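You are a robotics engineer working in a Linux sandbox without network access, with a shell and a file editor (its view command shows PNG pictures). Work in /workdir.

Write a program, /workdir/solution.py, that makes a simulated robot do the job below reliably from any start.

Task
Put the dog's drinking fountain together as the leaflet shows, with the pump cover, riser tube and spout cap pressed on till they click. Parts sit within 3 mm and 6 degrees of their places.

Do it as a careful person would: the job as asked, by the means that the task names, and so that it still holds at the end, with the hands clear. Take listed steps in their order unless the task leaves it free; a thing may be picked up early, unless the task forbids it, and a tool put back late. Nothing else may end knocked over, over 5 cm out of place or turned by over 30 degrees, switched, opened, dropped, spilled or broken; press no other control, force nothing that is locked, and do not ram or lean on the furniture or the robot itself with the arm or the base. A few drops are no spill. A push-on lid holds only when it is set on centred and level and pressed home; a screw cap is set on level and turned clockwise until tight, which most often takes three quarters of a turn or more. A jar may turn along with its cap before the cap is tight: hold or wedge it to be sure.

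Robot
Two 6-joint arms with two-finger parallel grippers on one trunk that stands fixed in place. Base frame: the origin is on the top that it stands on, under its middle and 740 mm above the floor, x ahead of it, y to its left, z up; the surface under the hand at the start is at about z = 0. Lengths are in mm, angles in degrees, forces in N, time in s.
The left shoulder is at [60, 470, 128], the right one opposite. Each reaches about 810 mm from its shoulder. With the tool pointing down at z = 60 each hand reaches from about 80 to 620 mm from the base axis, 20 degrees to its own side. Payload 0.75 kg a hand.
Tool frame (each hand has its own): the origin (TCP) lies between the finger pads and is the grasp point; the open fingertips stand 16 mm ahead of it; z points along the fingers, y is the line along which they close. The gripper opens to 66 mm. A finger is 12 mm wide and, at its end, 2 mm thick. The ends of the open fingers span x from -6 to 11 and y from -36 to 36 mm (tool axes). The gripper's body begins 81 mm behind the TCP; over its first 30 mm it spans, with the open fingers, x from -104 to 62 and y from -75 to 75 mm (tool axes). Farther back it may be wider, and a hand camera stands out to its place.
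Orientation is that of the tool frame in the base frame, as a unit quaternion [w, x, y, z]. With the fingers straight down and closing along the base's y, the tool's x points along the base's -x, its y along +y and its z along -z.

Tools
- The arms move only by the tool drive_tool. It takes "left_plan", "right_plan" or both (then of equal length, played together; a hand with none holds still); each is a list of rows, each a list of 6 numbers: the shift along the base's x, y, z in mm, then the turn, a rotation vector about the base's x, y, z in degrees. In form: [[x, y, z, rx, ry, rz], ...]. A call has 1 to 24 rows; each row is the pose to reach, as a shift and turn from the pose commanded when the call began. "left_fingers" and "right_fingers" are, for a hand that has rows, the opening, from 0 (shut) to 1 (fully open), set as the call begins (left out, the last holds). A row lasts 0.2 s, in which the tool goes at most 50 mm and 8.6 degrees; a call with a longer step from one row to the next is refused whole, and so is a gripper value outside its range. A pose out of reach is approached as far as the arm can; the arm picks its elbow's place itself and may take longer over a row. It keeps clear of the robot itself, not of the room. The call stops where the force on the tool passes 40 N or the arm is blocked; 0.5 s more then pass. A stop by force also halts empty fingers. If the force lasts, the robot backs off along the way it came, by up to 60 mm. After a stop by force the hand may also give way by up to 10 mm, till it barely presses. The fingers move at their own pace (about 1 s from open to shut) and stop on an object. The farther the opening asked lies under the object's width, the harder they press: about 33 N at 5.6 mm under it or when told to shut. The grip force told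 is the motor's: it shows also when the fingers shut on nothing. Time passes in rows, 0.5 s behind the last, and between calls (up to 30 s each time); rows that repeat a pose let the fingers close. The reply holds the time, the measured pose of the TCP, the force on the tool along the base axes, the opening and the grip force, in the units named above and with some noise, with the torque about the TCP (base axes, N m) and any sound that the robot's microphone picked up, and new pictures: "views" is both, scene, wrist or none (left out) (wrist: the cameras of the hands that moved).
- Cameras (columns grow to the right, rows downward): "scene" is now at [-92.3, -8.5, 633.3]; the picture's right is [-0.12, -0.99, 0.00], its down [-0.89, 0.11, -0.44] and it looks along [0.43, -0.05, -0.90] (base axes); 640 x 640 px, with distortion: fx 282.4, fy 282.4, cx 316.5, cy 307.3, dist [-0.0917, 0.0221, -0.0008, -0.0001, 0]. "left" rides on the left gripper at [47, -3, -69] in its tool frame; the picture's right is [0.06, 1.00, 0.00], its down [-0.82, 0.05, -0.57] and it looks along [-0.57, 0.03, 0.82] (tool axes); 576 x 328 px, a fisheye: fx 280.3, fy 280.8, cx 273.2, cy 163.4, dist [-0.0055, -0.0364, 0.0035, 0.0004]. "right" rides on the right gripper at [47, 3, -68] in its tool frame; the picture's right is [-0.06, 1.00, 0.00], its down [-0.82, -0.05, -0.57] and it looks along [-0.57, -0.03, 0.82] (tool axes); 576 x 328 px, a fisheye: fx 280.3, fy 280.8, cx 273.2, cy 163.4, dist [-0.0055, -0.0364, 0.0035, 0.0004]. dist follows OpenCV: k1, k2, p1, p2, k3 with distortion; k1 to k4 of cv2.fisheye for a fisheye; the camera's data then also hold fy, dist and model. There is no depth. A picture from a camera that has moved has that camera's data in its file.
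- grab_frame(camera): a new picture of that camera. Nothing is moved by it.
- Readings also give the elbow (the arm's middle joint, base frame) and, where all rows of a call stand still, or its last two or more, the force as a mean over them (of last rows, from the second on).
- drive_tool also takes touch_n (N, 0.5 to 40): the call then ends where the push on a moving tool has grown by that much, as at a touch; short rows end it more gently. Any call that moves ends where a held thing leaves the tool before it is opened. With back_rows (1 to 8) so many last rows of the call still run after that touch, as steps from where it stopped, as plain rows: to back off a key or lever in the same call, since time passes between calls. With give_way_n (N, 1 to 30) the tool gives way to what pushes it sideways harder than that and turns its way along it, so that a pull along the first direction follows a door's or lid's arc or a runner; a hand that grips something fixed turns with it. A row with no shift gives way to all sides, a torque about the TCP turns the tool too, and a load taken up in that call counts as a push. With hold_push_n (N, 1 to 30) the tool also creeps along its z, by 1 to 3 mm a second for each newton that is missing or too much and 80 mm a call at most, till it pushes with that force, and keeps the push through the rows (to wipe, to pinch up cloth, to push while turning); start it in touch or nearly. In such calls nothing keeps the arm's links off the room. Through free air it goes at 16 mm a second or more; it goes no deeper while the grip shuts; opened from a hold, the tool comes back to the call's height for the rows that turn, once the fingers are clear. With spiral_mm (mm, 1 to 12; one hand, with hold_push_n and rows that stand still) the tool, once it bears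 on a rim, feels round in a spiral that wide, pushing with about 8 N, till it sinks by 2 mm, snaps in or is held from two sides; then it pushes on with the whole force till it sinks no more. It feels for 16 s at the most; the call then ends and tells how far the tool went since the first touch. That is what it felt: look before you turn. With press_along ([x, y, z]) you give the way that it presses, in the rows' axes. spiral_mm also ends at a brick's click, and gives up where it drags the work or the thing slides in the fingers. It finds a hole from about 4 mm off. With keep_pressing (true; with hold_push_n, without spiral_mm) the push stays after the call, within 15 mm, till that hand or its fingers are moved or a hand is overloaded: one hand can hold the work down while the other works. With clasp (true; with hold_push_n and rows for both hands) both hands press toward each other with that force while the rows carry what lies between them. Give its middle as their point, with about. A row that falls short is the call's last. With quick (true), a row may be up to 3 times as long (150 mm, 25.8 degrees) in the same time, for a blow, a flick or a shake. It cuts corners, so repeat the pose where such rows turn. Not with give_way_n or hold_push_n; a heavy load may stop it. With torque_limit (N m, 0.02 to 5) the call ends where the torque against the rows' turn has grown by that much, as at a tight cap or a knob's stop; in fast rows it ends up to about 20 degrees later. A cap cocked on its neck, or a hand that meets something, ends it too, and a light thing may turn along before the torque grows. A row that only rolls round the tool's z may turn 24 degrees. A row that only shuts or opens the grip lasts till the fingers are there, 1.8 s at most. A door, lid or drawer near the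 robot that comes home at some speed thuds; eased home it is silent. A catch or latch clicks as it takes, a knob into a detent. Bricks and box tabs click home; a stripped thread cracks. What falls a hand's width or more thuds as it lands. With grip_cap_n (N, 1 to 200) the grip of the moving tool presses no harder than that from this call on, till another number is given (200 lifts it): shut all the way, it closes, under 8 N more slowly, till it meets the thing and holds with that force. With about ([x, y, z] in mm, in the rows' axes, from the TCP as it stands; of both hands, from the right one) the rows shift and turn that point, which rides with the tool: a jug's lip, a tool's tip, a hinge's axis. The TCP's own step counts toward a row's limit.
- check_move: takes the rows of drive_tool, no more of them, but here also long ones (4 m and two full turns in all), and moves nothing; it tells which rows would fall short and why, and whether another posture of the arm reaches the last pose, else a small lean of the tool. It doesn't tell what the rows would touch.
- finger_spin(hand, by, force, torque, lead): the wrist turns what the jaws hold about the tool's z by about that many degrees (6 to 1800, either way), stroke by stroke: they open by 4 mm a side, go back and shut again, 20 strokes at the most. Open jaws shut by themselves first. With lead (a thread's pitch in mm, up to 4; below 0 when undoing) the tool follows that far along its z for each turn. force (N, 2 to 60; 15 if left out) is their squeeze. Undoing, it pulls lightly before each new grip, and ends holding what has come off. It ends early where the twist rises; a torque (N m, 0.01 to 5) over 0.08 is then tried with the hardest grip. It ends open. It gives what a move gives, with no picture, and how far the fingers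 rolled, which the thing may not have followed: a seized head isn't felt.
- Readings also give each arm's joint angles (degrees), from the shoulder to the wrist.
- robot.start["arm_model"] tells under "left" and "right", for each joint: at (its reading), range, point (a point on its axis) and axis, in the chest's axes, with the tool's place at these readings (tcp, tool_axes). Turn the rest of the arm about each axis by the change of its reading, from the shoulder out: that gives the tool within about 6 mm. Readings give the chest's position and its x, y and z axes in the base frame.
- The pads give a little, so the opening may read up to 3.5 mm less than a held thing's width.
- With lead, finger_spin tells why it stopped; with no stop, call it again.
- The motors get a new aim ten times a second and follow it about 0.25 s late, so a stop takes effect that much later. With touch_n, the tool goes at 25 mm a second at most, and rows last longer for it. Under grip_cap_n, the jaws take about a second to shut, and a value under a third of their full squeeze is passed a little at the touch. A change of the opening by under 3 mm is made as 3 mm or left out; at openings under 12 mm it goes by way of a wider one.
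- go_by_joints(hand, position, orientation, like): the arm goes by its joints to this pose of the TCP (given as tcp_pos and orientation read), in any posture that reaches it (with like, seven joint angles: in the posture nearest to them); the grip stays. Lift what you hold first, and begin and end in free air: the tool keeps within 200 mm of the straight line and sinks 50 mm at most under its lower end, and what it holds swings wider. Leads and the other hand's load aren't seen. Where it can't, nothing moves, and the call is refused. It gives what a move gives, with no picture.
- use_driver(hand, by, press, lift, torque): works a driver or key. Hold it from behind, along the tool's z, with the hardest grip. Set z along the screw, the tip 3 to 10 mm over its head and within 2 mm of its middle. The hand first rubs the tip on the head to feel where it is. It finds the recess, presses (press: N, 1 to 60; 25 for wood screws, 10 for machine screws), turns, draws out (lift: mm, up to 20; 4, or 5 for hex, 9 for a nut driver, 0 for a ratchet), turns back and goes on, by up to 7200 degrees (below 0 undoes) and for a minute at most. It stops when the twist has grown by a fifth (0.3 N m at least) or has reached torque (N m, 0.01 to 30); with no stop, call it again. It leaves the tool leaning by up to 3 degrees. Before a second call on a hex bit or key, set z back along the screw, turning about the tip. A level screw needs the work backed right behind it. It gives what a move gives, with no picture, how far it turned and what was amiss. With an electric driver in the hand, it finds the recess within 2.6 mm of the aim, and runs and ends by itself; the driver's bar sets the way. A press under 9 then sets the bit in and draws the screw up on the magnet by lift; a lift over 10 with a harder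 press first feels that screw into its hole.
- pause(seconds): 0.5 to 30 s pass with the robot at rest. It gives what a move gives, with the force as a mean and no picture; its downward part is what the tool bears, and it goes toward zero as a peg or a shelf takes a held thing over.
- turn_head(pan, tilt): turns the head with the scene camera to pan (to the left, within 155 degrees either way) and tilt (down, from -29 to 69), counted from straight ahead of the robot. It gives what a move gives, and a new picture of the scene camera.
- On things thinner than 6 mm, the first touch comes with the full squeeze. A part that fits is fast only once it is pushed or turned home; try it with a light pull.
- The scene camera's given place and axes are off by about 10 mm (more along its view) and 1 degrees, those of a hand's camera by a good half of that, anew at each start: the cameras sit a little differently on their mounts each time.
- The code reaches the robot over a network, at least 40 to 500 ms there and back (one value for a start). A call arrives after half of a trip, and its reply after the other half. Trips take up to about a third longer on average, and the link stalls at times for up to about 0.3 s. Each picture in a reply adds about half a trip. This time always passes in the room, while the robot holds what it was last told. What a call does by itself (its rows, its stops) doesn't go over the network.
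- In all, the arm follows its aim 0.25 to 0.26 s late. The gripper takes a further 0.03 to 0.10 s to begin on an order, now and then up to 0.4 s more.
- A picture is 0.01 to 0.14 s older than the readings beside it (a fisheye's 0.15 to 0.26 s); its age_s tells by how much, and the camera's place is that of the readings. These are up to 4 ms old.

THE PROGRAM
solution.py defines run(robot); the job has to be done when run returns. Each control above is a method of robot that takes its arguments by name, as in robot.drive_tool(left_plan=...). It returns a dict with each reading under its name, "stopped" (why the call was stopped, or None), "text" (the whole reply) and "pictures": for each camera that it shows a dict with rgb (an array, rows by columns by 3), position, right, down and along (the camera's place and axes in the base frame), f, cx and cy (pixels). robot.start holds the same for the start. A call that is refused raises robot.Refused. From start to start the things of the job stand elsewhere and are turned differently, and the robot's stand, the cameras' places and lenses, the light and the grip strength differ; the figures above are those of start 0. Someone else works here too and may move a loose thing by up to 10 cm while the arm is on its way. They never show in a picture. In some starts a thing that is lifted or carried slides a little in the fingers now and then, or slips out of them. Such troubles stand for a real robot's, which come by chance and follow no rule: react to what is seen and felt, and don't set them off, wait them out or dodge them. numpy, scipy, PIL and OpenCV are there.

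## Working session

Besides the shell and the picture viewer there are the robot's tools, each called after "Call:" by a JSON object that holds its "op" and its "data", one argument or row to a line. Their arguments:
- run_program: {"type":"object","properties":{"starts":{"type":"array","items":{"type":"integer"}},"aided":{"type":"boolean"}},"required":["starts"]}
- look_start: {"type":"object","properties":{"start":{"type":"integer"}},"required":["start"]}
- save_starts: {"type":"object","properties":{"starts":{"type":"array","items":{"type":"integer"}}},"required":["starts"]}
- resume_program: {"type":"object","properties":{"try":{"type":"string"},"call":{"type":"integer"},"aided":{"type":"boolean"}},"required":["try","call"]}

Start 0 reads:
time_s: 0.0
left_tcp_pos: [316.4, 156.3, 245.3]
left_orientation: [-0.005, 0.002, 1.0, 0.006]
left_force: [-0.1, -0.4, 0.4]
left_moment: [0.01, 0.04, -0.01]
left_opening: 66.0
left_grip_force: 0.0
left_joint angles: [50.8, 9.8, 0.0, 74.1, 0.0, 96.9, 50.5]
left_elbow: [130.0, 384.9, 412.9]
right_tcp_pos: [284.4, -50.4, 284.5]
right_orientation: [-0.003, 0.001, 1.0, -0.007]
right_force: [0.8, 0.1, 0.3]
right_moment: [-0.05, 0.0, -0.01]
right_opening: 66.0
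right_grip_force: 0.1
right_joint angles: [61.8, 32.3, 0.0, 31.0, 0.0, 117.6, 61.9]
right_elbow: [159.0, -284.0, 350.0]
chest position: [-0.0, 0.1, 128.0]
chest axes: [[1.0, 0.0, 0.0], [0.0, 1.0, 0.0], [0.0, 0.0, 1.0]]
head pan, tilt: [-7.2, 64.2]
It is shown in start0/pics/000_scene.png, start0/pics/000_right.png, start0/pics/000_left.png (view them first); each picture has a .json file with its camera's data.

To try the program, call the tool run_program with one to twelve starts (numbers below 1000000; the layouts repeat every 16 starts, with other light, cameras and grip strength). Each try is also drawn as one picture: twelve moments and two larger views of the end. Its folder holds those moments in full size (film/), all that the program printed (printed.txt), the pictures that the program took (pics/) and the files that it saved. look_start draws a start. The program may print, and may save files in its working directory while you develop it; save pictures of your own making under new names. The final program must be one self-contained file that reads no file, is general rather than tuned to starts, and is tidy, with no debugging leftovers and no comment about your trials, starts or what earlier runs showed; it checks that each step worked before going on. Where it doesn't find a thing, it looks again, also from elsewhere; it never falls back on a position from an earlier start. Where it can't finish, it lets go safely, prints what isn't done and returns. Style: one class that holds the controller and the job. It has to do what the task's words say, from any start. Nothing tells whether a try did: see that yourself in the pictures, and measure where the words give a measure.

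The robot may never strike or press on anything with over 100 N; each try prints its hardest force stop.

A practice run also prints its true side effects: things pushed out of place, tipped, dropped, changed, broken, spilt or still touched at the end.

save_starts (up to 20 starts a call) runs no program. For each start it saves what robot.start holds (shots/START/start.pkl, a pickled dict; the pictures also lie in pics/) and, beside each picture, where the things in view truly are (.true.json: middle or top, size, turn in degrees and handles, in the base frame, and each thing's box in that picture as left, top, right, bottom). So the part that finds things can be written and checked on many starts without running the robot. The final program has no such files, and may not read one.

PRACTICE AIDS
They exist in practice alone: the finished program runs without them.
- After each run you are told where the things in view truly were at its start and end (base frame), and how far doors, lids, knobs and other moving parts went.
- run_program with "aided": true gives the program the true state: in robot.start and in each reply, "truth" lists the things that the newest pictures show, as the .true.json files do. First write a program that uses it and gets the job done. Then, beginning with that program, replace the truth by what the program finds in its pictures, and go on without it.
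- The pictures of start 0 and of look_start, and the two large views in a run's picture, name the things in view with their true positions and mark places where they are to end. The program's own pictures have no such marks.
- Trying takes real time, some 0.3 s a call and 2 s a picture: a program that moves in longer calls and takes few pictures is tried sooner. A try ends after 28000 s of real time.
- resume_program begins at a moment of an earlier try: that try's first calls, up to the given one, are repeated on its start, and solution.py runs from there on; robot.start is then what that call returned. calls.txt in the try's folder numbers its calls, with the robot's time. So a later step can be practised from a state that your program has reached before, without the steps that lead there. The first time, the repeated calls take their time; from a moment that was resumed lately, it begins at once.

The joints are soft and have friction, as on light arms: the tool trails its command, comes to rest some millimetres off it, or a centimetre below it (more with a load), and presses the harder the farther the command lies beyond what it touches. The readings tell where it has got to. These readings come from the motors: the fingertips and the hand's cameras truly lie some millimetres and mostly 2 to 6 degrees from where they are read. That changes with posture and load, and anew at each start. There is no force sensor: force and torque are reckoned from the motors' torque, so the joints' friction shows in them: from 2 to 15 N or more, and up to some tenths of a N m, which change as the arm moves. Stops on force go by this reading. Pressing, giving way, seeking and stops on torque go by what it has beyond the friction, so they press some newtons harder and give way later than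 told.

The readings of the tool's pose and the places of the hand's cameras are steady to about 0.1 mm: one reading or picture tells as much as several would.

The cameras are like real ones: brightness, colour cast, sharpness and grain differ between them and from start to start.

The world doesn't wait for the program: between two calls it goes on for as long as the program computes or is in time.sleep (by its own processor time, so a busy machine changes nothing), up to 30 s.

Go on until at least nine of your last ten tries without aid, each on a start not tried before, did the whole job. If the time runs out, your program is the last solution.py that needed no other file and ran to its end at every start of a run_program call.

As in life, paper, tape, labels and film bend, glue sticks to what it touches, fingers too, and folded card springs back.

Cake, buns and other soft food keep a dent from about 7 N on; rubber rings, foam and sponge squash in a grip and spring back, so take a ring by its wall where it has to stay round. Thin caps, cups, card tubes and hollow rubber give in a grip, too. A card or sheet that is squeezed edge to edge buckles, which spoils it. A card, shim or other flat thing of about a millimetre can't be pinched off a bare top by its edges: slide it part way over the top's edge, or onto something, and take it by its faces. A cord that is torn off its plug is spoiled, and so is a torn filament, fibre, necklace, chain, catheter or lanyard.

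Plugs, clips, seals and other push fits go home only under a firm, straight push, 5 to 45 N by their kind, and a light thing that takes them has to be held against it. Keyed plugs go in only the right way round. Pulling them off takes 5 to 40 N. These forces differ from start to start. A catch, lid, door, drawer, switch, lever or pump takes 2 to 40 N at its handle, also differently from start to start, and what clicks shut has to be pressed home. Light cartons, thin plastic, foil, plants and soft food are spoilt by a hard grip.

```bash
cd /workdir; ls -laR . | head -50; for f in start0/pics/*.json; do echo $f; cat $f; echo; done; nproc; free -g; python3 -c "import cv2, numpy, scipy; print(cv2.__version__, numpy.__version__, scipy.__version__)"
```

```text
.:
total 16
drwxr-xr-x  4 agent agent 4096 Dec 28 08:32 .
drwxr-xr-x 22 root  root  4096 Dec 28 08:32 ..
drwxr-xr-x  2 agent agent 4096 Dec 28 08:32 pics
drwxr-xr-x  3 agent agent 4096 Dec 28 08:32 start0

./pics:
total 8
drwxr-xr-x 2 agent agent 4096 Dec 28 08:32 .
drwxr-xr-x 4 agent agent 4096 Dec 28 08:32 ..

./start0:
total 12
drwxr-xr-x 3 agent agent 4096 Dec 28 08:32 .
drwxr-xr-x 4 agent agent 4096 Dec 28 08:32 ..
drwxr-xr-x 2 agent agent 4096 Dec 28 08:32 pics

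./start0/pics:
total 1096
drwxr-xr-x 2 agent agent   4096 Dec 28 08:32 .
drwxr-xr-x 3 agent agent   4096 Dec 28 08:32 ..
-rw-r--r-- 1 agent agent    272 Jan  1  1970 000_left.json
-rw-r--r-- 1 agent agent 246507 Jan  1  1970 000_left.png
-rw-r--r-- 1 agent agent    270 Jan  1  1970 000_right.json
-rw-r--r-- 1 agent agent 266524 Jan  1  1970 000_right.png
-rw-r--r-- 1 agent agent    275 Jan  1  1970 000_scene.json
-rw-r--r-- 1 agent agent 578464 Jan  1  1970 000_scene.png
start0/pics/000_left.json
{"position": [269.4, 152.8, 314.3], "right": [-0.0558, 0.9984, 0.0128], "down": [0.8215, 0.0386, 0.5688], "along": [0.5674, 0.0423, -0.8223], "f": 280.3, "cx": 273.2, "cy": 163.4, "fy": 280.8, "dist": [-0.0055, -0.0364, 0.0035, 0.0004], "model": "fisheye", "age_s": 0.211}
start0/pics/000_right.json
{"position": [237.1, -46.3, 353.3], "right": [0.0609, 0.998, -0.0141], "down": [0.8206, -0.042, 0.57], "along": [0.5684, -0.0463, -0.8215], "f": 280.3, "cx": 273.2, "cy": 163.4, "fy": 280.8, "dist": [-0.0055, -0.0364, 0.0035, 0.0004], "model": "fisheye", "age_s": 0.183}
start0/pics/000_scene.json
{"position": [-92.3, -8.5, 633.3], "right": [-0.1248, -0.9922, 0.0], "down": [-0.8933, 0.1123, -0.4352], "along": [0.4318, -0.0543, -0.9003], "f": 282.4, "cx": 316.5, "cy": 307.3, "fy": 282.4, "dist": [-0.0917, 0.0221, -0.0008, -0.0001, 0], "model": "radial", "age_s": 0.042}
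2
               total        used        free      shared  buff/cache   available
Mem:               3           0           3           0           0           3
Swap:              0           0           0
4.12.0 2.3.5 1.16.1
```

View /workdir/start0/pics/000_scene.png

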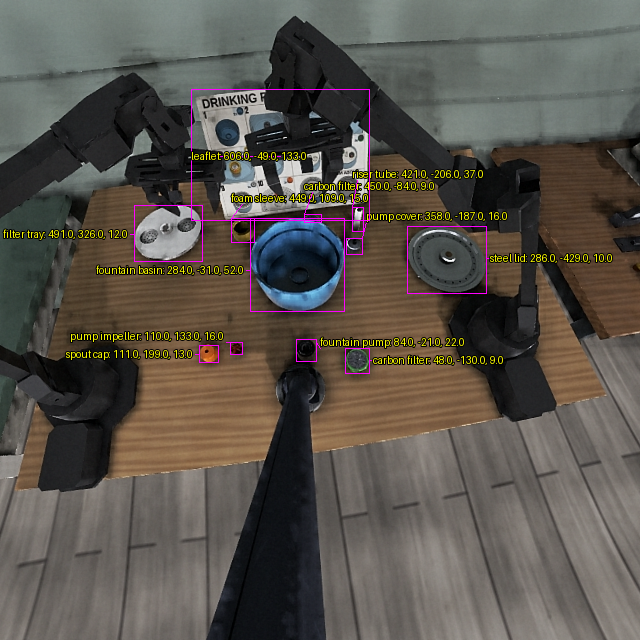

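View /workdir/start0/pics/000_right.png

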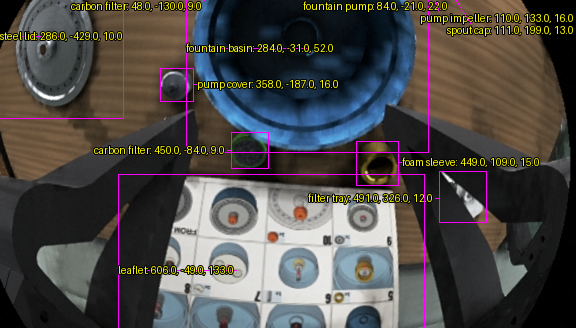

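View /workdir/start0/pics/000_left.png

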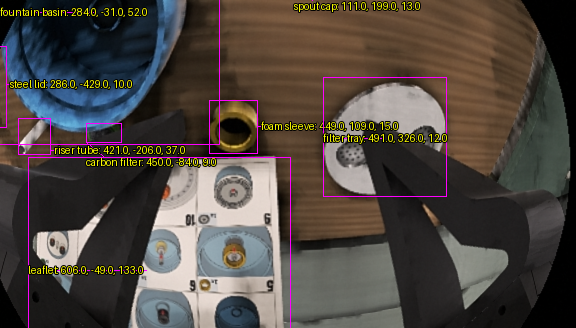

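Call:
{"op": "save_starts", "data": {
  "starts": [0,1,2,3,4,5,6,7,8,9,10,11,12,13,14,15]
}}

```text
shots/0: start.pkl, pics/000_scene.true.json, pics/000_right.true.json, pics/000_left.true.json
shots/1: start.pkl, pics/000_scene.true.json, pics/000_right.true.json, pics/000_left.true.json
shots/2: start.pkl, pics/000_scene.true.json, pics/000_right.true.json, pics/000_left.true.json
shots/3: start.pkl, pics/000_scene.true.json, pics/000_right.true.json, pics/000_left.true.json
shots/4: start.pkl, pics/000_scene.true.json, pics/000_right.true.json, pics/000_left.true.json
shots/5: start.pkl, pics/000_scene.true.json, pics/000_right.true.json, pics/000_left.true.json
shots/6: start.pkl, pics/000_scene.true.json, pics/000_right.true.json, pics/000_left.true.json
shots/7: start.pkl, pics/000_scene.true.json, pics/000_right.true.json, pics/000_left.true.json
shots/8: start.pkl, pics/000_scene.true.json, pics/000_right.true.json, pics/000_left.true.json
shots/9: start.pkl, pics/000_scene.true.json, pics/000_right.true.json, pics/000_left.true.json
shots/10: start.pkl, pics/000_scene.true.json, pics/000_right.true.json, pics/000_left.true.json
shots/11: start.pkl, pics/000_scene.true.json, pics/000_right.true.json, pics/000_left.true.json
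shots/12: start.pkl, pics/000_scene.true.json, pics/000_right.true.json, pics/000_left.true.json
shots/13: start.pkl, pics/000_scene.true.json, pics/000_right.true.json, pics/000_left.true.json
shots/14: start.pkl, pics/000_scene.true.json, pics/000_right.true.json, pics/000_left.true.json
shots/15: start.pkl, pics/000_scene.true.json, pics/000_right.true.json, pics/000_left.true.json
```

```bash
cd /workdir; cat shots/0/pics/000_scene.true.json; echo; python3 -c "
import pickle
s=pickle.load(open('shots/0/start.pkl','rb'))
for k,v in s.items():
    if k=='pictures':
        for c,p in v.items(): print(c,{a:(b if a!='rgb' else b.shape) for a,b in p.items()})
    else: print(k,':',v)
"; ls shots/0/pics; pip list 2>/dev/null
```

```text
{"time_s": 0.0, "things": [{"name": "fountain basin", "centre": [284.0, -31.0, 52.0], "size": [212.0, 212.0, 104.0], "yaw": -93.0, "tilt": 0, "foot_top_z": [0.0, 104.0], "box": [250, 218, 344, 311]}, {"name": "fountain pump", "centre": [84.0, -21.0, 22.0], "size": [40.0, 40.0, 44.0], "yaw": -89.0, "tilt": 0, "foot_top_z": [0.0, 44.0], "box": [296, 339, 316, 361]}, {"name": "pump impeller", "centre": [110.0, 133.0, 16.0], "size": [24.0, 24.0, 32.0], "yaw": 151.0, "tilt": 0, "foot_top_z": [0.0, 32.0], "box": [230, 342, 242, 354]}, {"name": "foam sleeve", "centre": [449.0, 109.0, 15.0], "size": [58.0, 58.0, 30.0], "yaw": 18.0, "tilt": 0, "foot_top_z": [0.0, 30.0], "box": [231, 218, 254, 242]}, {"name": "filter tray", "centre": [491.0, 326.0, 12.0], "size": [194.0, 194.0, 24.0], "yaw": 102.0, "tilt": 0, "foot_top_z": [0.0, 24.0], "box": [134, 205, 202, 261]}, {"name": "carbon filter", "centre": [48.0, -130.0, 9.0], "size": [52.0, 52.0, 18.0], "yaw": 98.0, "tilt": 0, "foot_top_z": [0.0, 18.0], "box": [345, 348, 369, 373]}, {"name": "carbon filter",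 "centre": [450.0, -84.0, 9.0], "size": [52.0, 52.0, 18.0], "yaw": -35.0, "tilt": 0, "foot_top_z": [0.0, 18.0], "box": [304, 214, 321, 222]}, {"name": "steel lid", "centre": [286.0, -429.0, 10.0], "size": [212.0, 212.0, 20.0], "yaw": 83.0, "tilt": 0, "foot_top_z": [0.0, 20.0], "box": [407, 226, 486, 293]}, {"name": "pump cover", "centre": [358.0, -187.0, 16.0], "size": [40.0, 40.0, 32.0], "yaw": -98.0, "tilt": 0, "foot_top_z": [0.0, 32.0], "box": [346, 238, 362, 254]}, {"name": "riser tube", "centre": [421.0, -206.0, 37.0], "size": [18.0, 18.0, 74.0], "yaw": -68.0, "tilt": 0, "foot_top_z": [0.0, 74.0], "box": [352, 207, 363, 231]}, {"name": "spout cap", "centre": [111.0, 199.0, 13.0], "size": [38.0, 38.0, 26.0], "yaw": 158.0, "tilt": 0, "foot_top_z": [0.0, 26.0], "box": [199, 345, 218, 362]}, {"name": "leaflet", "centre": [606.0, -49.0, 133.0], "size": [420.0, 193.0, 265.0], "yaw": -89.0, "tilt": 0, "foot_top_z": [0.0, 265.0], "box": [191, 89, 369, 220]}]}
stopped : None
text : time_s: 0.0
left_tcp_pos: [316.4, 156.3, 245.3]
left_orientation: [-0.005, 0.002, 1.0, 0.006]
left_force: [-0.1, -0.4, 0.4]
left_moment: [0.01, 0.04, -0.01]
left_opening: 66.0
left_grip_force: 0.0
left_joint angles: [50.8, 9.8, 0.0, 74.1, 0.0, 96.9, 50.5]
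left_elbow: [130.0, 384.9, 412.9]
right_tcp_pos: [284.4, -50.4, 284.5]
right_orientation: [-0.003, 0.001, 1.0, -0.007]
right_force: [0.8, 0.1, 0.3]
right_moment: [-0.05, 0.0, -0.01]
right_opening: 66.0
right_grip_force: 0.1
right_joint angles: [61.8, 32.3, 0.0, 31.0, 0.0, 117.6, 61.9]
right_elbow: [159.0, -284.0, 350.0]
chest position: [-0.0, 0.1, 128.0]
chest axes: [[1.0, 0.0, 0.0], [0.0, 1.0, 0.0], [0.0, 0.0, 1.0]]
head pan, tilt: [-7.2, 64.2]
time_s : 0.0
left_tcp_pos : [316.4, 156.3, 245.3]
left_orientation : [-0.005, 0.002, 1.0, 0.006]
left_force : [-0.1, -0.4, 0.4]
left_moment : [0.01, 0.04, -0.01]
left_opening : 66.0
left_grip_force : 0.0
left_joint angles : [50.8, 9.8, 0.0, 74.1, 0.0, 96.9, 50.5]
left_elbow : [130.0, 384.9, 412.9]
right_tcp_pos : [284.4, -50.4, 284.5]
right_orientation : [-0.003, 0.001, 1.0, -0.007]
right_force : [0.8, 0.1, 0.3]
right_moment : [-0.05, 0.0, -0.01]
right_opening : 66.0
right_grip_force : 0.1
right_joint angles : [61.8, 32.3, 0.0, 31.0, 0.0, 117.6, 61.9]
right_elbow : [159.0, -284.0, 350.0]
chest position : [-0.0, 0.1, 128.0]
chest axes : [[1.0, 0.0, 0.0], [0.0, 1.0, 0.0], [0.0, 0.0, 1.0]]
head pan, tilt : [-7.2, 64.2]
scene {'position': array([-92.3,  -8.5, 633.3]), 'right': array([-0.1248, -0.9922,  0.    ]), 'down': array([-0.8933,  0.1123, -0.4352]), 'along': array([ 0.4318, -0.0543, -0.9003]), 'f': 282.4, 'cx': 316.5, 'cy': 307.3, 'fy': 282.4, 'dist': array([-0.0917,  0.0221, -0.0008, -0.0001,  0.    ]), 'model': 'radial', 'age_s': 0.042, 'rgb': (640, 640, 3)}
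right {'position': array([237.1, -46.3, 353.3]), 'right': array([ 0.0609,  0.998 , -0.0141]), 'down': array([ 0.8206, -0.042 ,  0.57  ]), 'along': array([ 0.5684, -0.0463, -0.8215]), 'f': 280.3, 'cx': 273.2, 'cy': 163.4, 'fy': 280.8, 'dist': array([-0.0055, -0.0364,  0.0035,  0.0004]), 'model': 'fisheye', 'age_s': 0.183, 'rgb': (328, 576, 3)}
left {'position': array([269.4, 152.8, 314.3]), 'right': array([-0.0558,  0.9984,  0.0128]), 'down': array([0.8215, 0.0386, 0.5688]), 'along': array([ 0.5674,  0.0423, -0.8223]), 'f': 280.3, 'cx': 273.2, 'cy': 163.4, 'fy': 280.8, 'dist': array([-0.0055, -0.0364,  0.0035,  0.0004]), 'model': 'fisheye', 'age_s': 0.211, 'rgb': (328, 576, 3)}
arm_model : {'left': {'at': [50.75, 9.84, 0.0, 74.1, -0.02, 96.95, 50.46], 'range': [[-175.0, 175.0], [-104.0, 70.0], [0.0, 0.0], [2.0, 178.0], [-175.0, 175.0], [-105.0, 126.0], [-175.0, 175.0]], 'point': [[60.0, 470.0, -48.0], [60.0, 470.0, 0.0], [60.0, 470.0, 0.0], [129.6, 384.9, 285.4], [255.4, 230.8, 306.6], [318.3, 153.8, 317.1], [317.3, 155.1, 212.4]], 'axis': [[0.0, 0.0, -1.0], [0.7744, 0.6327, 0.0], [0.0, 0.0, 0.0], [0.7744, 0.6327, 0.0], [-0.6291, 0.7701, -0.1056], [0.7744, 0.6327, 0.0003], [0.0096, -0.0121, 0.9999]], 'slides': [False, False, False, False, False, False, False], 'tcp': [316.5, 156.3, 117.4], 'tool_axes': [[-1.0, 0.0042, 0.0088], [0.0043, 0.9999, 0.0121], [-0.0088, 0.0121, -0.9999]]}, 'right': {'at': [61.83, 32.34, 0.0, 31.0, 0.04, 117.6, 61.88], 'range': [[-175.0, 175.0], [-104.0, 70.0], [0.0, 0.0], [2.0, 178.0], [-175.0, 175.0], [-105.0, 126.0], [-175.0, 175.0]], 'point': [[60.0, -470.0, -48.0], [60.0, -470.0, 0.0], [60.0, -470.0, 0.0], [159.5, -284.2, 221.7], [243.9, -126.6, 311.4], [286.0, -47.8, 356.3], [285.2, -49.3, 251.5]], 'axis': [[0.0, 0.0, 1.0], [-0.8816, 0.472,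 0.0], [0.0, 0.0, 0.0], [-0.8816, 0.472, 0.0], [0.4218, 0.7878, 0.4487], [-0.8817, 0.4718, 0.0006], [-0.0082, -0.0141, -0.9999]], 'slides': [False, False, False, False, False, False, False], 'tcp': [284.5, -50.6, 156.6], 'tool_axes': [[-1.0, 0.0014, 0.0074], [0.0013, 0.9999, -0.0141], [-0.0074, -0.0141, -0.9999]]}}
000_left.json
000_left.png
000_left.true.json
000_right.json
000_right.png
000_right.true.json
000_scene.json
000_scene.png
000_scene.true.json
```

```bash
cd /workdir; python3 - <<'E'
import json,pickle
for s in range(16):
    st=pickle.load(open(f'shots/{s}/start.pkl','rb'))
    T={}
    for c in ['scene','left','right']:
        for t in json.load(open(f'shots/{s}/pics/000_{c}.true.json'))['things']:
            T[(t['name'],tuple(t['centre']))]=t
    print('start',s,st['left_tcp_pos'],st['right_tcp_pos'],st['head pan, tilt'],st['pictures']['scene']['position'],st['pictures']['scene']['f'], st['chest position'])
    for t in T.values(): print('   ',t['name'],t['centre'],t['size'],t['yaw'],t['tilt'],t['foot_top_z'])
E
python3 - <<'E'
from PIL import Image
for k in range(4):
    im=Image.new('RGB',(1280,1280))
    for i in range(4):
        im.paste(Image.open(f'/workdir/shots/{4*k+i}/pics/000_scene.png'),(640*(i%2),640*(i//2)))
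    im.save(f'/workdir/pics/m{k}.png')
E
```

```text
start 0 [316.4, 156.3, 245.3] [284.4, -50.4, 284.5] [-7.2, 64.2] [-92.3  -8.5 633.3] 282.4 [-0.0, 0.1, 128.0]
    fountain basin [284.0, -31.0, 52.0] [212.0, 212.0, 104.0] -93.0 0 [0.0, 104.0]
    fountain pump [84.0, -21.0, 22.0] [40.0, 40.0, 44.0] -89.0 0 [0.0, 44.0]
    pump impeller [110.0, 133.0, 16.0] [24.0, 24.0, 32.0] 151.0 0 [0.0, 32.0]
    foam sleeve [449.0, 109.0, 15.0] [58.0, 58.0, 30.0] 18.0 0 [0.0, 30.0]
    filter tray [491.0, 326.0, 12.0] [194.0, 194.0, 24.0] 102.0 0 [0.0, 24.0]
    carbon filter [48.0, -130.0, 9.0] [52.0, 52.0, 18.0] 98.0 0 [0.0, 18.0]
    carbon filter [450.0, -84.0, 9.0] [52.0, 52.0, 18.0] -35.0 0 [0.0, 18.0]
    steel lid [286.0, -429.0, 10.0] [212.0, 212.0, 20.0] 83.0 0 [0.0, 20.0]
    pump cover [358.0, -187.0, 16.0] [40.0, 40.0, 32.0] -98.0 0 [0.0, 32.0]
    riser tube [421.0, -206.0, 37.0] [18.0, 18.0, 74.0] -68.0 0 [0.0, 74.0]
    spout cap [111.0, 199.0, 13.0] [38.0, 38.0, 26.0] 158.0 0 [0.0, 26.0]
    leaflet [606.0, -49.0, 133.0] [420.0, 193.0, 265.0] -89.0 0 [0.0, 265.0]
start 1 [349.4, 282.4, 273.6] [378.8, -644.5, 237.5] [-6.1, 56.7] [-81.9  -8.4 642.9] 294.9 [-0.2, -0.1, 128.1]
    fountain basin [335.0, -40.0, 52.0] [212.0, 212.0, 104.0] -90.0 0 [0.0, 104.0]
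    fountain pump [373.0, 146.0, 22.0] [40.0, 40.0, 44.0] 104.0 0 [0.0, 44.0]
    pump impeller [486.0, -47.0, 16.0] [24.0, 24.0, 32.0] 63.0 0 [0.0, 32.0]
    foam sleeve [490.0, 146.0, 15.0] [58.0, 58.0, 30.0] -20.0 0 [0.0, 30.0]
    filter tray [430.0, 369.0, 12.0] [194.0, 194.0, 24.0] 28.0 0 [0.0, 24.0]
    carbon filter [186.0, -270.0, 9.0] [52.0, 52.0, 18.0] -154.0 0 [0.0, 18.0]
    carbon filter [287.0, -200.0, 9.0] [52.0, 52.0, 18.0] 128.0 0 [0.0, 18.0]
    steel lid [367.0, -486.0, 10.0] [212.0, 212.0, 20.0] 56.0 0 [0.0, 20.0]
    pump cover [231.0, 295.0, 16.0] [40.0, 40.0, 32.0] 160.0 0 [0.0, 32.0]
    riser tube [511.0, -105.0, 37.0] [18.0, 18.0, 74.0] -105.0 0 [0.0, 74.0]
    spout cap [154.0, 241.0, 13.0] [38.0, 38.0, 26.0] 160.0 0 [0.0, 26.0]
    thumb nut [230.0, -985.0, 6.0] [23.0, 23.0, 12.0] -90.0 0 [0.0, 12.0]
start 2 [284.1, 211.7, 322.2] [341.5, -87.7, 244.0] [-16.2, 57.2] [-85.1 -21.7 642.3] 341.6 [-0.0, 0.0, 127.9]
    fountain basin [363.0, -105.0, 52.0] [212.0, 212.0, 104.0] -93.0 0 [0.0, 104.0]
    fountain pump [149.0, -12.0, 22.0] [40.0, 40.0, 44.0] 74.0 0 [0.0, 44.0]
    pump impeller [632.0, 94.0, 16.0] [24.0, 24.0, 32.0] 170.0 0 [0.0, 32.0]
    foam sleeve [314.0, 61.0, 15.0] [58.0, 58.0, 30.0] 19.0 0 [0.0, 30.0]
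    filter tray [391.0, 248.0, 12.0] [194.0, 194.0, 24.0] -90.0 0 [0.0, 24.0]
    carbon filter [356.0, -267.0, 9.0] [52.0, 52.0, 18.0] 23.0 0 [0.0, 18.0]
    carbon filter [114.0, -194.0, 9.0] [52.0, 52.0, 18.0] -95.0 0 [0.0, 18.0]
    steel lid [292.0, -467.0, 10.0] [212.0, 212.0, 20.0] -121.0 0 [0.0, 20.0]
    pump cover [249.0, 264.0, 16.0] [40.0, 40.0, 32.0] 151.0 0 [0.0, 32.0]
    riser tube [445.0, -267.0, 37.0] [18.0, 18.0, 74.0] -103.0 0 [0.0, 74.0]
    spout cap [135.0, 122.0, 13.0] [38.0, 38.0, 26.0] -64.0 0 [0.0, 26.0]
    leaflet [599.0, -182.0, 133.0] [420.0, 193.0, 265.0] -86.0 0 [0.0, 265.0]
start 3 [312.0, 279.1, 275.1] [395.5, -470.5, 203.3] [-7.1, 61.7] [-88.7  -8.8 636.3] 324.8 [-0.1, -0.2, 128.0]
    fountain basin [349.0, -33.0, 52.0] [212.0, 212.0, 104.0] -90.0 0 [0.0, 104.0]
    fountain pump [153.0, 89.0, 22.0] [40.0, 40.0, 44.0] -132.0 0 [0.0, 44.0]
    pump impeller [158.0, 157.0, 16.0] [24.0, 24.0, 32.0] 10.0 0 [0.0, 32.0]
    foam sleeve [435.0, 137.0, 15.0] [58.0, 58.0, 30.0] -78.0 0 [0.0, 30.0]
    filter tray [469.0, 381.0, 12.0] [194.0, 194.0, 24.0] -167.0 0 [0.0, 24.0]
    carbon filter [175.0, -183.0, 9.0] [52.0, 52.0, 18.0] 94.0 0 [0.0, 18.0]
    carbon filter [505.0, -131.0, 9.0] [52.0, 52.0, 18.0] 102.0 0 [0.0, 18.0]
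    steel lid [273.0, -439.0, 10.0] [212.0, 212.0, 20.0] -42.0 0 [0.0, 20.0]
    pump cover [154.0, 257.0, 16.0] [40.0, 40.0, 32.0] -20.0 0 [0.0, 32.0]
    riser tube [319.0, -194.0, 37.0] [18.0, 18.0, 74.0] -124.0 0 [0.0, 74.0]
    spout cap [268.0, 172.0, 13.0] [38.0, 38.0, 26.0] 68.0 0 [0.0, 26.0]
start 4 [298.2, 190.4, 269.0] [345.7, -70.6, 244.5] [-12.7, 52.3] [-78.  -18.5 649.1] 317.0 [-0.2, 0.1, 128.1]
    fountain basin [266.0, -100.0, 52.0] [212.0, 212.0, 104.0] -91.0 0 [0.0, 104.0]
    fountain pump [458.0, -186.0, 22.0] [40.0, 40.0, 44.0] -161.0 0 [0.0, 44.0]
    pump impeller [241.0, 226.0, 16.0] [24.0, 24.0, 32.0] -178.0 0 [0.0, 32.0]
    foam sleeve [402.0, 91.0, 15.0] [58.0, 58.0, 30.0] -62.0 0 [0.0, 30.0]
    filter tray [440.0, 256.0, 12.0] [194.0, 194.0, 24.0] -81.0 0 [0.0, 24.0]
    carbon filter [429.0, -20.0, 9.0] [52.0, 52.0, 18.0] 80.0 0 [0.0, 18.0]
    carbon filter [335.0, -275.0, 9.0] [52.0, 52.0, 18.0] -119.0 0 [0.0, 18.0]
    steel lid [297.0, -472.0, 10.0] [212.0, 212.0, 20.0] 98.0 0 [0.0, 20.0]
    pump cover [280.0, 59.0, 16.0] [40.0, 40.0, 32.0] -53.0 0 [0.0, 32.0]
    riser tube [265.0, -315.0, 37.0] [18.0, 18.0, 74.0] -103.0 0 [0.0, 74.0]
    spout cap [205.0, 150.0, 13.0] [38.0, 38.0, 26.0] -165.0 0 [0.0, 26.0]
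    leaflet [600.0, -138.0, 133.0] [420.0, 193.0, 265.0] -90.0 0 [0.0, 265.0]
start 5 [290.1, 202.3, 274.4] [347.0, -66.7, 244.1] [-8.7, 62.2] [-89.7 -10.8 635.7] 317.5 [-0.0, 0.1, 127.9]
    fountain basin [286.0, -91.0, 52.0] [212.0, 212.0, 104.0] -88.0 0 [0.0, 104.0]
    fountain pump [103.0, -64.0, 22.0] [40.0, 40.0, 44.0] -104.0 0 [0.0, 44.0]
    pump impeller [133.0, 36.0, 16.0] [24.0, 24.0, 32.0] 72.0 0 [0.0, 32.0]
    foam sleeve [457.0, -26.0, 15.0] [58.0, 58.0, 30.0] -98.0 0 [0.0, 30.0]
    filter tray [438.0, 323.0, 12.0] [194.0, 194.0, 24.0] -141.0 0 [0.0, 24.0]
    carbon filter [411.0, -387.0, 9.0] [52.0, 52.0, 18.0] -26.0 0 [0.0, 18.0]
    carbon filter [277.0, -304.0, 9.0] [52.0, 52.0, 18.0] -29.0 0 [0.0, 18.0]
    steel lid [340.0, -549.0, 10.0] [212.0, 212.0, 20.0] 1.0 0 [0.0, 20.0]
    pump cover [287.0, 135.0, 16.0] [40.0, 40.0, 32.0] -162.0 0 [0.0, 32.0]
    riser tube [371.0, -325.0, 37.0] [18.0, 18.0, 74.0] -98.0 0 [0.0, 74.0]
    spout cap [66.0, 226.0, 13.0] [38.0, 38.0, 26.0] -73.0 0 [0.0, 26.0]
    leaflet [605.0, -73.0, 133.0] [420.0, 193.0, 265.0] -90.0 0 [0.0, 265.0]
start 6 [320.8, 147.8, 273.4] [341.3, -89.3, 244.0] [-19.5, 58.5] [-88.2 -25.4 640.4] 327.5 [-0.1, 0.0, 128.0]
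    fountain basin [279.0, -89.0, 52.0] [212.0, 212.0, 104.0] -89.0 0 [0.0, 104.0]
    fountain pump [222.0, -258.0, 22.0] [40.0, 40.0, 44.0] -111.0 0 [0.0, 44.0]
    pump impeller [435.0, 21.0, 16.0] [24.0, 24.0, 32.0] -97.0 0 [0.0, 32.0]
    foam sleeve [348.0, 68.0, 15.0] [58.0, 58.0, 30.0] 95.0 0 [0.0, 30.0]
    filter tray [343.0, 228.0, 12.0] [194.0, 194.0, 24.0] 176.0 0 [0.0, 24.0]
    carbon filter [101.0, -145.0, 9.0] [52.0, 52.0, 18.0] 117.0 0 [0.0, 18.0]
    carbon filter [115.0, -272.0, 9.0] [52.0, 52.0, 18.0] -114.0 0 [0.0, 18.0]
    steel lid [320.0, -520.0, 10.0] [212.0, 212.0, 20.0] -56.0 0 [0.0, 20.0]
    pump cover [256.0, 79.0, 16.0] [40.0, 40.0, 32.0] -107.0 0 [0.0, 32.0]
    riser tube [432.0, -225.0, 37.0] [18.0, 18.0, 74.0] -71.0 0 [0.0, 74.0]
    spout cap [187.0, 213.0, 13.0] [38.0, 38.0, 26.0] -51.0 0 [0.0, 26.0]
    leaflet [609.0, -47.0, 133.0] [420.0, 193.0, 265.0] -91.0 0 [0.0, 265.0]
start 7 [298.2, 293.0, 300.6] [288.4, -19.1, 243.7] [-14.1, 68.3] [-99.7 -15.2 628.6] 310.1 [-0.0, -0.1, 127.9]
    fountain basin [290.0, -70.0, 52.0] [212.0, 212.0, 104.0] -86.0 0 [0.0, 104.0]
    fountain pump [446.0, 30.0, 22.0] [40.0, 40.0, 44.0] 83.0 0 [0.0, 44.0]
    pump impeller [135.0, 265.0, 16.0] [24.0, 24.0, 32.0] 105.0 0 [0.0, 32.0]
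    foam sleeve [455.0, -58.0, 15.0] [58.0, 58.0, 30.0] -172.0 0 [0.0, 30.0]
    filter tray [340.0, 231.0, 12.0] [194.0, 194.0, 24.0] 77.0 0 [0.0, 24.0]
    carbon filter [54.0, -163.0, 9.0] [52.0, 52.0, 18.0] -23.0 0 [0.0, 18.0]
    carbon filter [242.0, -245.0, 9.0] [52.0, 52.0, 18.0] -9.0 0 [0.0, 18.0]
    steel lid [302.0, -480.0, 10.0] [212.0, 212.0, 20.0] -76.0 0 [0.0, 20.0]
    pump cover [175.0, 163.0, 16.0] [40.0, 40.0, 32.0] 119.0 0 [0.0, 32.0]
    riser tube [365.0, -278.0, 37.0] [18.0, 18.0, 74.0] -53.0 0 [0.0, 74.0]
    spout cap [75.0, 175.0, 13.0] [38.0, 38.0, 26.0] 7.0 0 [0.0, 26.0]
    leaflet [605.0, -45.0, 133.0] [420.0, 193.0, 265.0] -91.0 0 [0.0, 265.0]
start 8 [333.9, 323.2, 312.4] [350.4, -46.4, 243.2] [-5.1, 63.9] [-91.5  -6.1 633.7] 295.6 [-0.1, 0.1, 128.0]
    fountain basin [335.0, -40.0, 52.0] [212.0, 212.0, 104.0] -90.0 0 [0.0, 104.0]
    fountain pump [328.0, -199.0, 22.0] [40.0, 40.0, 44.0] 79.0 0 [0.0, 44.0]
    pump impeller [245.0, 166.0, 16.0] [24.0, 24.0, 32.0] 176.0 0 [0.0, 32.0]
    foam sleeve [449.0, 120.0, 15.0] [58.0, 58.0, 30.0] -157.0 0 [0.0, 30.0]
    filter tray [531.0, 312.0, 12.0] [194.0, 194.0, 24.0] -36.0 0 [0.0, 24.0]
    carbon filter [499.0, -100.0, 9.0] [52.0, 52.0, 18.0] 38.0 0 [0.0, 18.0]
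    carbon filter [167.0, 41.0, 9.0] [52.0, 52.0, 18.0] 89.0 0 [0.0, 18.0]
    steel lid [446.0, -419.0, 10.0] [212.0, 212.0, 20.0] 106.0 0 [0.0, 20.0]
    pump cover [344.0, 122.0, 16.0] [40.0, 40.0, 32.0] -5.0 0 [0.0, 32.0]
    riser tube [478.0, -216.0, 37.0] [18.0, 18.0, 74.0] -85.0 0 [0.0, 74.0]
    spout cap [188.0, 254.0, 13.0] [38.0, 38.0, 26.0] -40.0 0 [0.0, 26.0]
    leaflet [661.0, -56.0, 133.0] [420.0, 193.0, 265.0] -90.0 0 [0.0, 265.0]
start 9 [308.0, 172.3, 245.0] [344.2, -78.5, 243.8] [-16.9, 63.9] [-94.3 -19.9 633.6] 371.3 [0.0, 0.0, 128.0]
    fountain basin [260.0, -126.0, 52.0] [212.0, 212.0, 104.0] -91.0 0 [0.0, 104.0]
    fountain pump [130.0, 87.0, 22.0] [40.0, 40.0, 44.0] 107.0 0 [0.0, 44.0]
    pump impeller [269.0, 28.0, 16.0] [24.0, 24.0, 32.0] -54.0 0 [0.0, 32.0]
    foam sleeve [422.0, 0.0, 15.0] [58.0, 58.0, 30.0] 104.0 0 [0.0, 30.0]
    filter tray [368.0, 173.0, 12.0] [194.0, 194.0, 24.0] 1.0 0 [0.0, 24.0]
    carbon filter [186.0, -306.0, 9.0] [52.0, 52.0, 18.0] 110.0 0 [0.0, 18.0]
    carbon filter [417.0, -156.0, 9.0] [52.0, 52.0, 18.0] 11.0 0 [0.0, 18.0]
    steel lid [412.0, -468.0, 10.0] [212.0, 212.0, 20.0] 162.0 0 [0.0, 20.0]
    pump cover [55.0, 172.0, 16.0] [40.0, 40.0, 32.0] -111.0 0 [0.0, 32.0]
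    riser tube [262.0, -265.0, 37.0] [18.0, 18.0, 74.0] -67.0 0 [0.0, 74.0]
    spout cap [206.0, 204.0, 13.0] [38.0, 38.0, 26.0] -149.0 0 [0.0, 26.0]
    leaflet [602.0, -85.0, 133.0] [420.0, 193.0, 265.0] -89.0 0 [0.0, 265.0]
start 10 [336.4, 247.7, 247.1] [347.9, -60.0, 244.8] [-10.4, 62.6] [-90.6 -12.8 635.2] 361.3 [-0.0, -0.1, 128.0]
    fountain basin [290.0, -33.0, 52.0] [212.0, 212.0, 104.0] 77.0 0 [0.0, 104.0]
    fountain pump [289.0, 164.0, 22.0] [40.0, 40.0, 44.0] -4.0 0 [0.0, 44.0]
    pump impeller [470.0, -52.0, 16.0] [24.0, 24.0, 32.0] 138.0 0 [0.0, 32.0]
    foam sleeve [472.0, 30.0, 15.0] [58.0, 58.0, 30.0] -77.0 0 [0.0, 30.0]
    filter tray [476.0, 348.0, 12.0] [194.0, 194.0, 24.0] -86.0 0 [0.0, 24.0]
    carbon filter [473.0, -144.0, 9.0] [52.0, 52.0, 18.0] 165.0 0 [0.0, 18.0]
    carbon filter [335.0, -207.0, 9.0] [52.0, 52.0, 18.0] -91.0 0 [0.0, 18.0]
    steel lid [290.0, -403.0, 10.0] [212.0, 212.0, 20.0] 51.0 0 [0.0, 20.0]
    pump cover [142.0, 226.0, 16.0] [40.0, 40.0, 32.0] 139.0 0 [0.0, 32.0]
    riser tube [434.0, -207.0, 37.0] [18.0, 18.0, 74.0] -73.0 0 [0.0, 74.0]
    spout cap [406.0, 205.0, 13.0] [38.0, 38.0, 26.0] 71.0 0 [0.0, 26.0]
    leaflet [655.0, -55.0, 133.0] [420.0, 193.0, 265.0] -90.0 0 [0.0, 265.0]
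start 11 [276.5, 221.5, 330.5] [347.4, -63.5, 245.3] [-6.8, 60.4] [-86.8  -8.8 638. ] 286.3 [-0.1, -0.1, 127.9]
    fountain basin [270.0, -20.0, 52.0] [212.0, 212.0, 104.0] -172.0 0 [0.0, 104.0]
    fountain pump [205.0, 271.0, 22.0] [40.0, 40.0, 44.0] -106.0 0 [0.0, 44.0]
    pump impeller [89.0, 146.0, 16.0] [24.0, 24.0, 32.0] 100.0 0 [0.0, 32.0]
    foam sleeve [471.0, 62.0, 15.0] [58.0, 58.0, 30.0] 16.0 0 [0.0, 30.0]
    filter tray [426.0, 398.0, 12.0] [194.0, 194.0, 24.0] -146.0 0 [0.0, 24.0]
    carbon filter [149.0, -294.0, 9.0] [52.0, 52.0, 18.0] 166.0 0 [0.0, 18.0]
    carbon filter [501.0, -170.0, 9.0] [52.0, 52.0, 18.0] -9.0 0 [0.0, 18.0]
    steel lid [333.0, -492.0, 10.0] [212.0, 212.0, 20.0] 68.0 0 [0.0, 20.0]
    pump cover [462.0, -21.0, 16.0] [40.0, 40.0, 32.0] -4.0 0 [0.0, 32.0]
    riser tube [431.0, -89.0, 37.0] [18.0, 18.0, 74.0] -83.0 0 [0.0, 74.0]
    spout cap [353.0, 182.0, 13.0] [38.0, 38.0, 26.0] -173.0 0 [0.0, 26.0]
    leaflet [650.0, -87.0, 133.0] [420.0, 193.0, 265.0] -88.0 0 [0.0, 265.0]
start 12 [270.4, 229.0, 334.6] [287.8, -29.8, 244.2] [-2.1, 53.7] [-77.8  -3.  647. ] 303.2 [0.0, -0.1, 128.1]
    fountain basin [355.0, -56.0, 52.0] [212.0, 212.0, 104.0] -96.0 0 [0.0, 104.0]
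    fountain pump [205.0, 126.0, 22.0] [40.0, 40.0, 44.0] 80.0 0 [0.0, 44.0]
    pump impeller [172.0, 213.0, 16.0] [24.0, 24.0, 32.0] -133.0 0 [0.0, 32.0]
    foam sleeve [477.0, 120.0, 15.0] [58.0, 58.0, 30.0] 147.0 0 [0.0, 30.0]
    filter tray [464.0, 363.0, 12.0] [194.0, 194.0, 24.0] -35.0 0 [0.0, 24.0]
    carbon filter [293.0, -246.0, 9.0] [52.0, 52.0, 18.0] 180.0 0 [0.0, 18.0]
    carbon filter [167.0, -135.0, 9.0] [52.0, 52.0, 18.0] 142.0 0 [0.0, 18.0]
    steel lid [350.0, -432.0, 10.0] [212.0, 212.0, 20.0] 93.0 0 [0.0, 20.0]
    pump cover [167.0, -53.0, 16.0] [40.0, 40.0, 32.0] 11.0 0 [0.0, 32.0]
    riser tube [381.0, -223.0, 37.0] [18.0, 18.0, 74.0] -70.0 0 [0.0, 74.0]
    spout cap [97.0, 339.0, 13.0] [38.0, 38.0, 26.0] -27.0 0 [0.0, 26.0]
    leaflet [643.0, -87.0, 133.0] [420.0, 193.0, 265.0] -91.0 0 [0.0, 265.0]
start 13 [294.0, 298.2, 325.6] [346.3, -67.0, 244.3] [-4.7, 53.5] [-77.7  -6.8 647.4] 378.9 [0.1, 0.0, 128.0]
    fountain basin [335.0, -40.0, 52.0] [212.0, 212.0, 104.0] -90.0 0 [0.0, 104.0]
    fountain pump [159.0, 151.0, 22.0] [40.0, 40.0, 44.0] 31.0 0 [0.0, 44.0]
    pump impeller [233.0, 250.0, 16.0] [24.0, 24.0, 32.0] -96.0 0 [0.0, 32.0]
    foam sleeve [492.0, 146.0, 15.0] [58.0, 58.0, 30.0] 92.0 0 [0.0, 30.0]
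    filter tray [497.0, 364.0, 12.0] [194.0, 194.0, 24.0] 99.0 0 [0.0, 24.0]
    carbon filter [151.0, -55.0, 9.0] [52.0, 52.0, 18.0] -170.0 0 [0.0, 18.0]
    carbon filter [503.0, -52.0, 9.0] [52.0, 52.0, 18.0] -177.0 0 [0.0, 18.0]
    steel lid [312.0, -353.0, 10.0] [212.0, 212.0, 20.0] -4.0 0 [0.0, 20.0]
    pump cover [328.0, 188.0, 16.0] [40.0, 40.0, 32.0] 3.0 0 [0.0, 32.0]
    riser tube [491.0, -120.0, 37.0] [18.0, 18.0, 74.0] -72.0 0 [0.0, 74.0]
    spout cap [413.0, 126.0, 13.0] [38.0, 38.0, 26.0] 162.0 0 [0.0, 26.0]
    leaflet [656.0, -23.0, 133.0] [420.0, 193.0, 265.0] -91.0 0 [0.0, 265.0]
start 14 [343.9, 237.8, 246.9] [281.2, -64.2, 271.8] [-13.2, 65.0] [-94.6 -15.3 632.4] 379.9 [0.2, 0.0, 128.0]
    fountain basin [323.0, -94.0, 52.0] [212.0, 212.0, 104.0] 177.0 0 [0.0, 104.0]
    fountain pump [207.0, 71.0, 22.0] [40.0, 40.0, 44.0] -108.0 0 [0.0, 44.0]
    pump impeller [149.0, -93.0, 16.0] [24.0, 24.0, 32.0] -136.0 0 [0.0, 32.0]
    foam sleeve [135.0, 5.0, 15.0] [58.0, 58.0, 30.0] -93.0 0 [0.0, 30.0]
    filter tray [304.0, 252.0, 12.0] [194.0, 194.0, 24.0] 91.0 0 [0.0, 24.0]
    carbon filter [231.0, -265.0, 9.0] [52.0, 52.0, 18.0] -53.0 0 [0.0, 18.0]
    carbon filter [80.0, -126.0, 9.0] [52.0, 52.0, 18.0] -13.0 0 [0.0, 18.0]
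    steel lid [310.0, -458.0, 10.0] [212.0, 212.0, 20.0] -94.0 0 [0.0, 20.0]
    pump cover [14.0, 100.0, 16.0] [40.0, 40.0, 32.0] 145.0 0 [0.0, 32.0]
    riser tube [310.0, -240.0, 37.0] [18.0, 18.0, 74.0] -103.0 0 [0.0, 74.0]
    spout cap [62.0, 236.0, 13.0] [38.0, 38.0, 26.0] 70.0 0 [0.0, 26.0]
    leaflet [557.0, -83.0, 133.0] [420.0, 193.0, 265.0] -90.0 0 [0.0, 265.0]
start 15 [323.5, 141.0, 244.8] [336.2, -106.5, 267.7] [-11.7, 64.5] [-93.6 -13.8 632.9] 350.4 [0.2, -0.0, 128.1]
    fountain basin [285.0, -90.0, 52.0] [212.0, 212.0, 104.0] -90.0 0 [0.0, 104.0]
    fountain pump [251.0, 97.0, 22.0] [40.0, 40.0, 44.0] 116.0 0 [0.0, 44.0]
    pump impeller [144.0, 213.0, 16.0] [24.0, 24.0, 32.0] 12.0 0 [0.0, 32.0]
    foam sleeve [414.0, 127.0, 15.0] [58.0, 58.0, 30.0] -54.0 0 [0.0, 30.0]
    filter tray [497.0, 307.0, 12.0] [194.0, 194.0, 24.0] -160.0 0 [0.0, 24.0]
    carbon filter [109.0, -80.0, 9.0] [52.0, 52.0, 18.0] -179.0 0 [0.0, 18.0]
    carbon filter [221.0, -267.0, 9.0] [52.0, 52.0, 18.0] 72.0 0 [0.0, 18.0]
    steel lid [359.0, -491.0, 10.0] [212.0, 212.0, 20.0] -157.0 0 [0.0, 20.0]
    pump cover [435.0, -94.0, 16.0] [40.0, 40.0, 32.0] 145.0 0 [0.0, 32.0]
    riser tube [358.0, -229.0, 37.0] [18.0, 18.0, 74.0] -79.0 0 [0.0, 74.0]
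    spout cap [137.0, 91.0, 13.0] [38.0, 38.0, 26.0] -34.0 0 [0.0, 26.0]
    leaflet [589.0, -102.0, 133.0] [420.0, 193.0, 265.0] -94.0 0 [0.0, 265.0]
```

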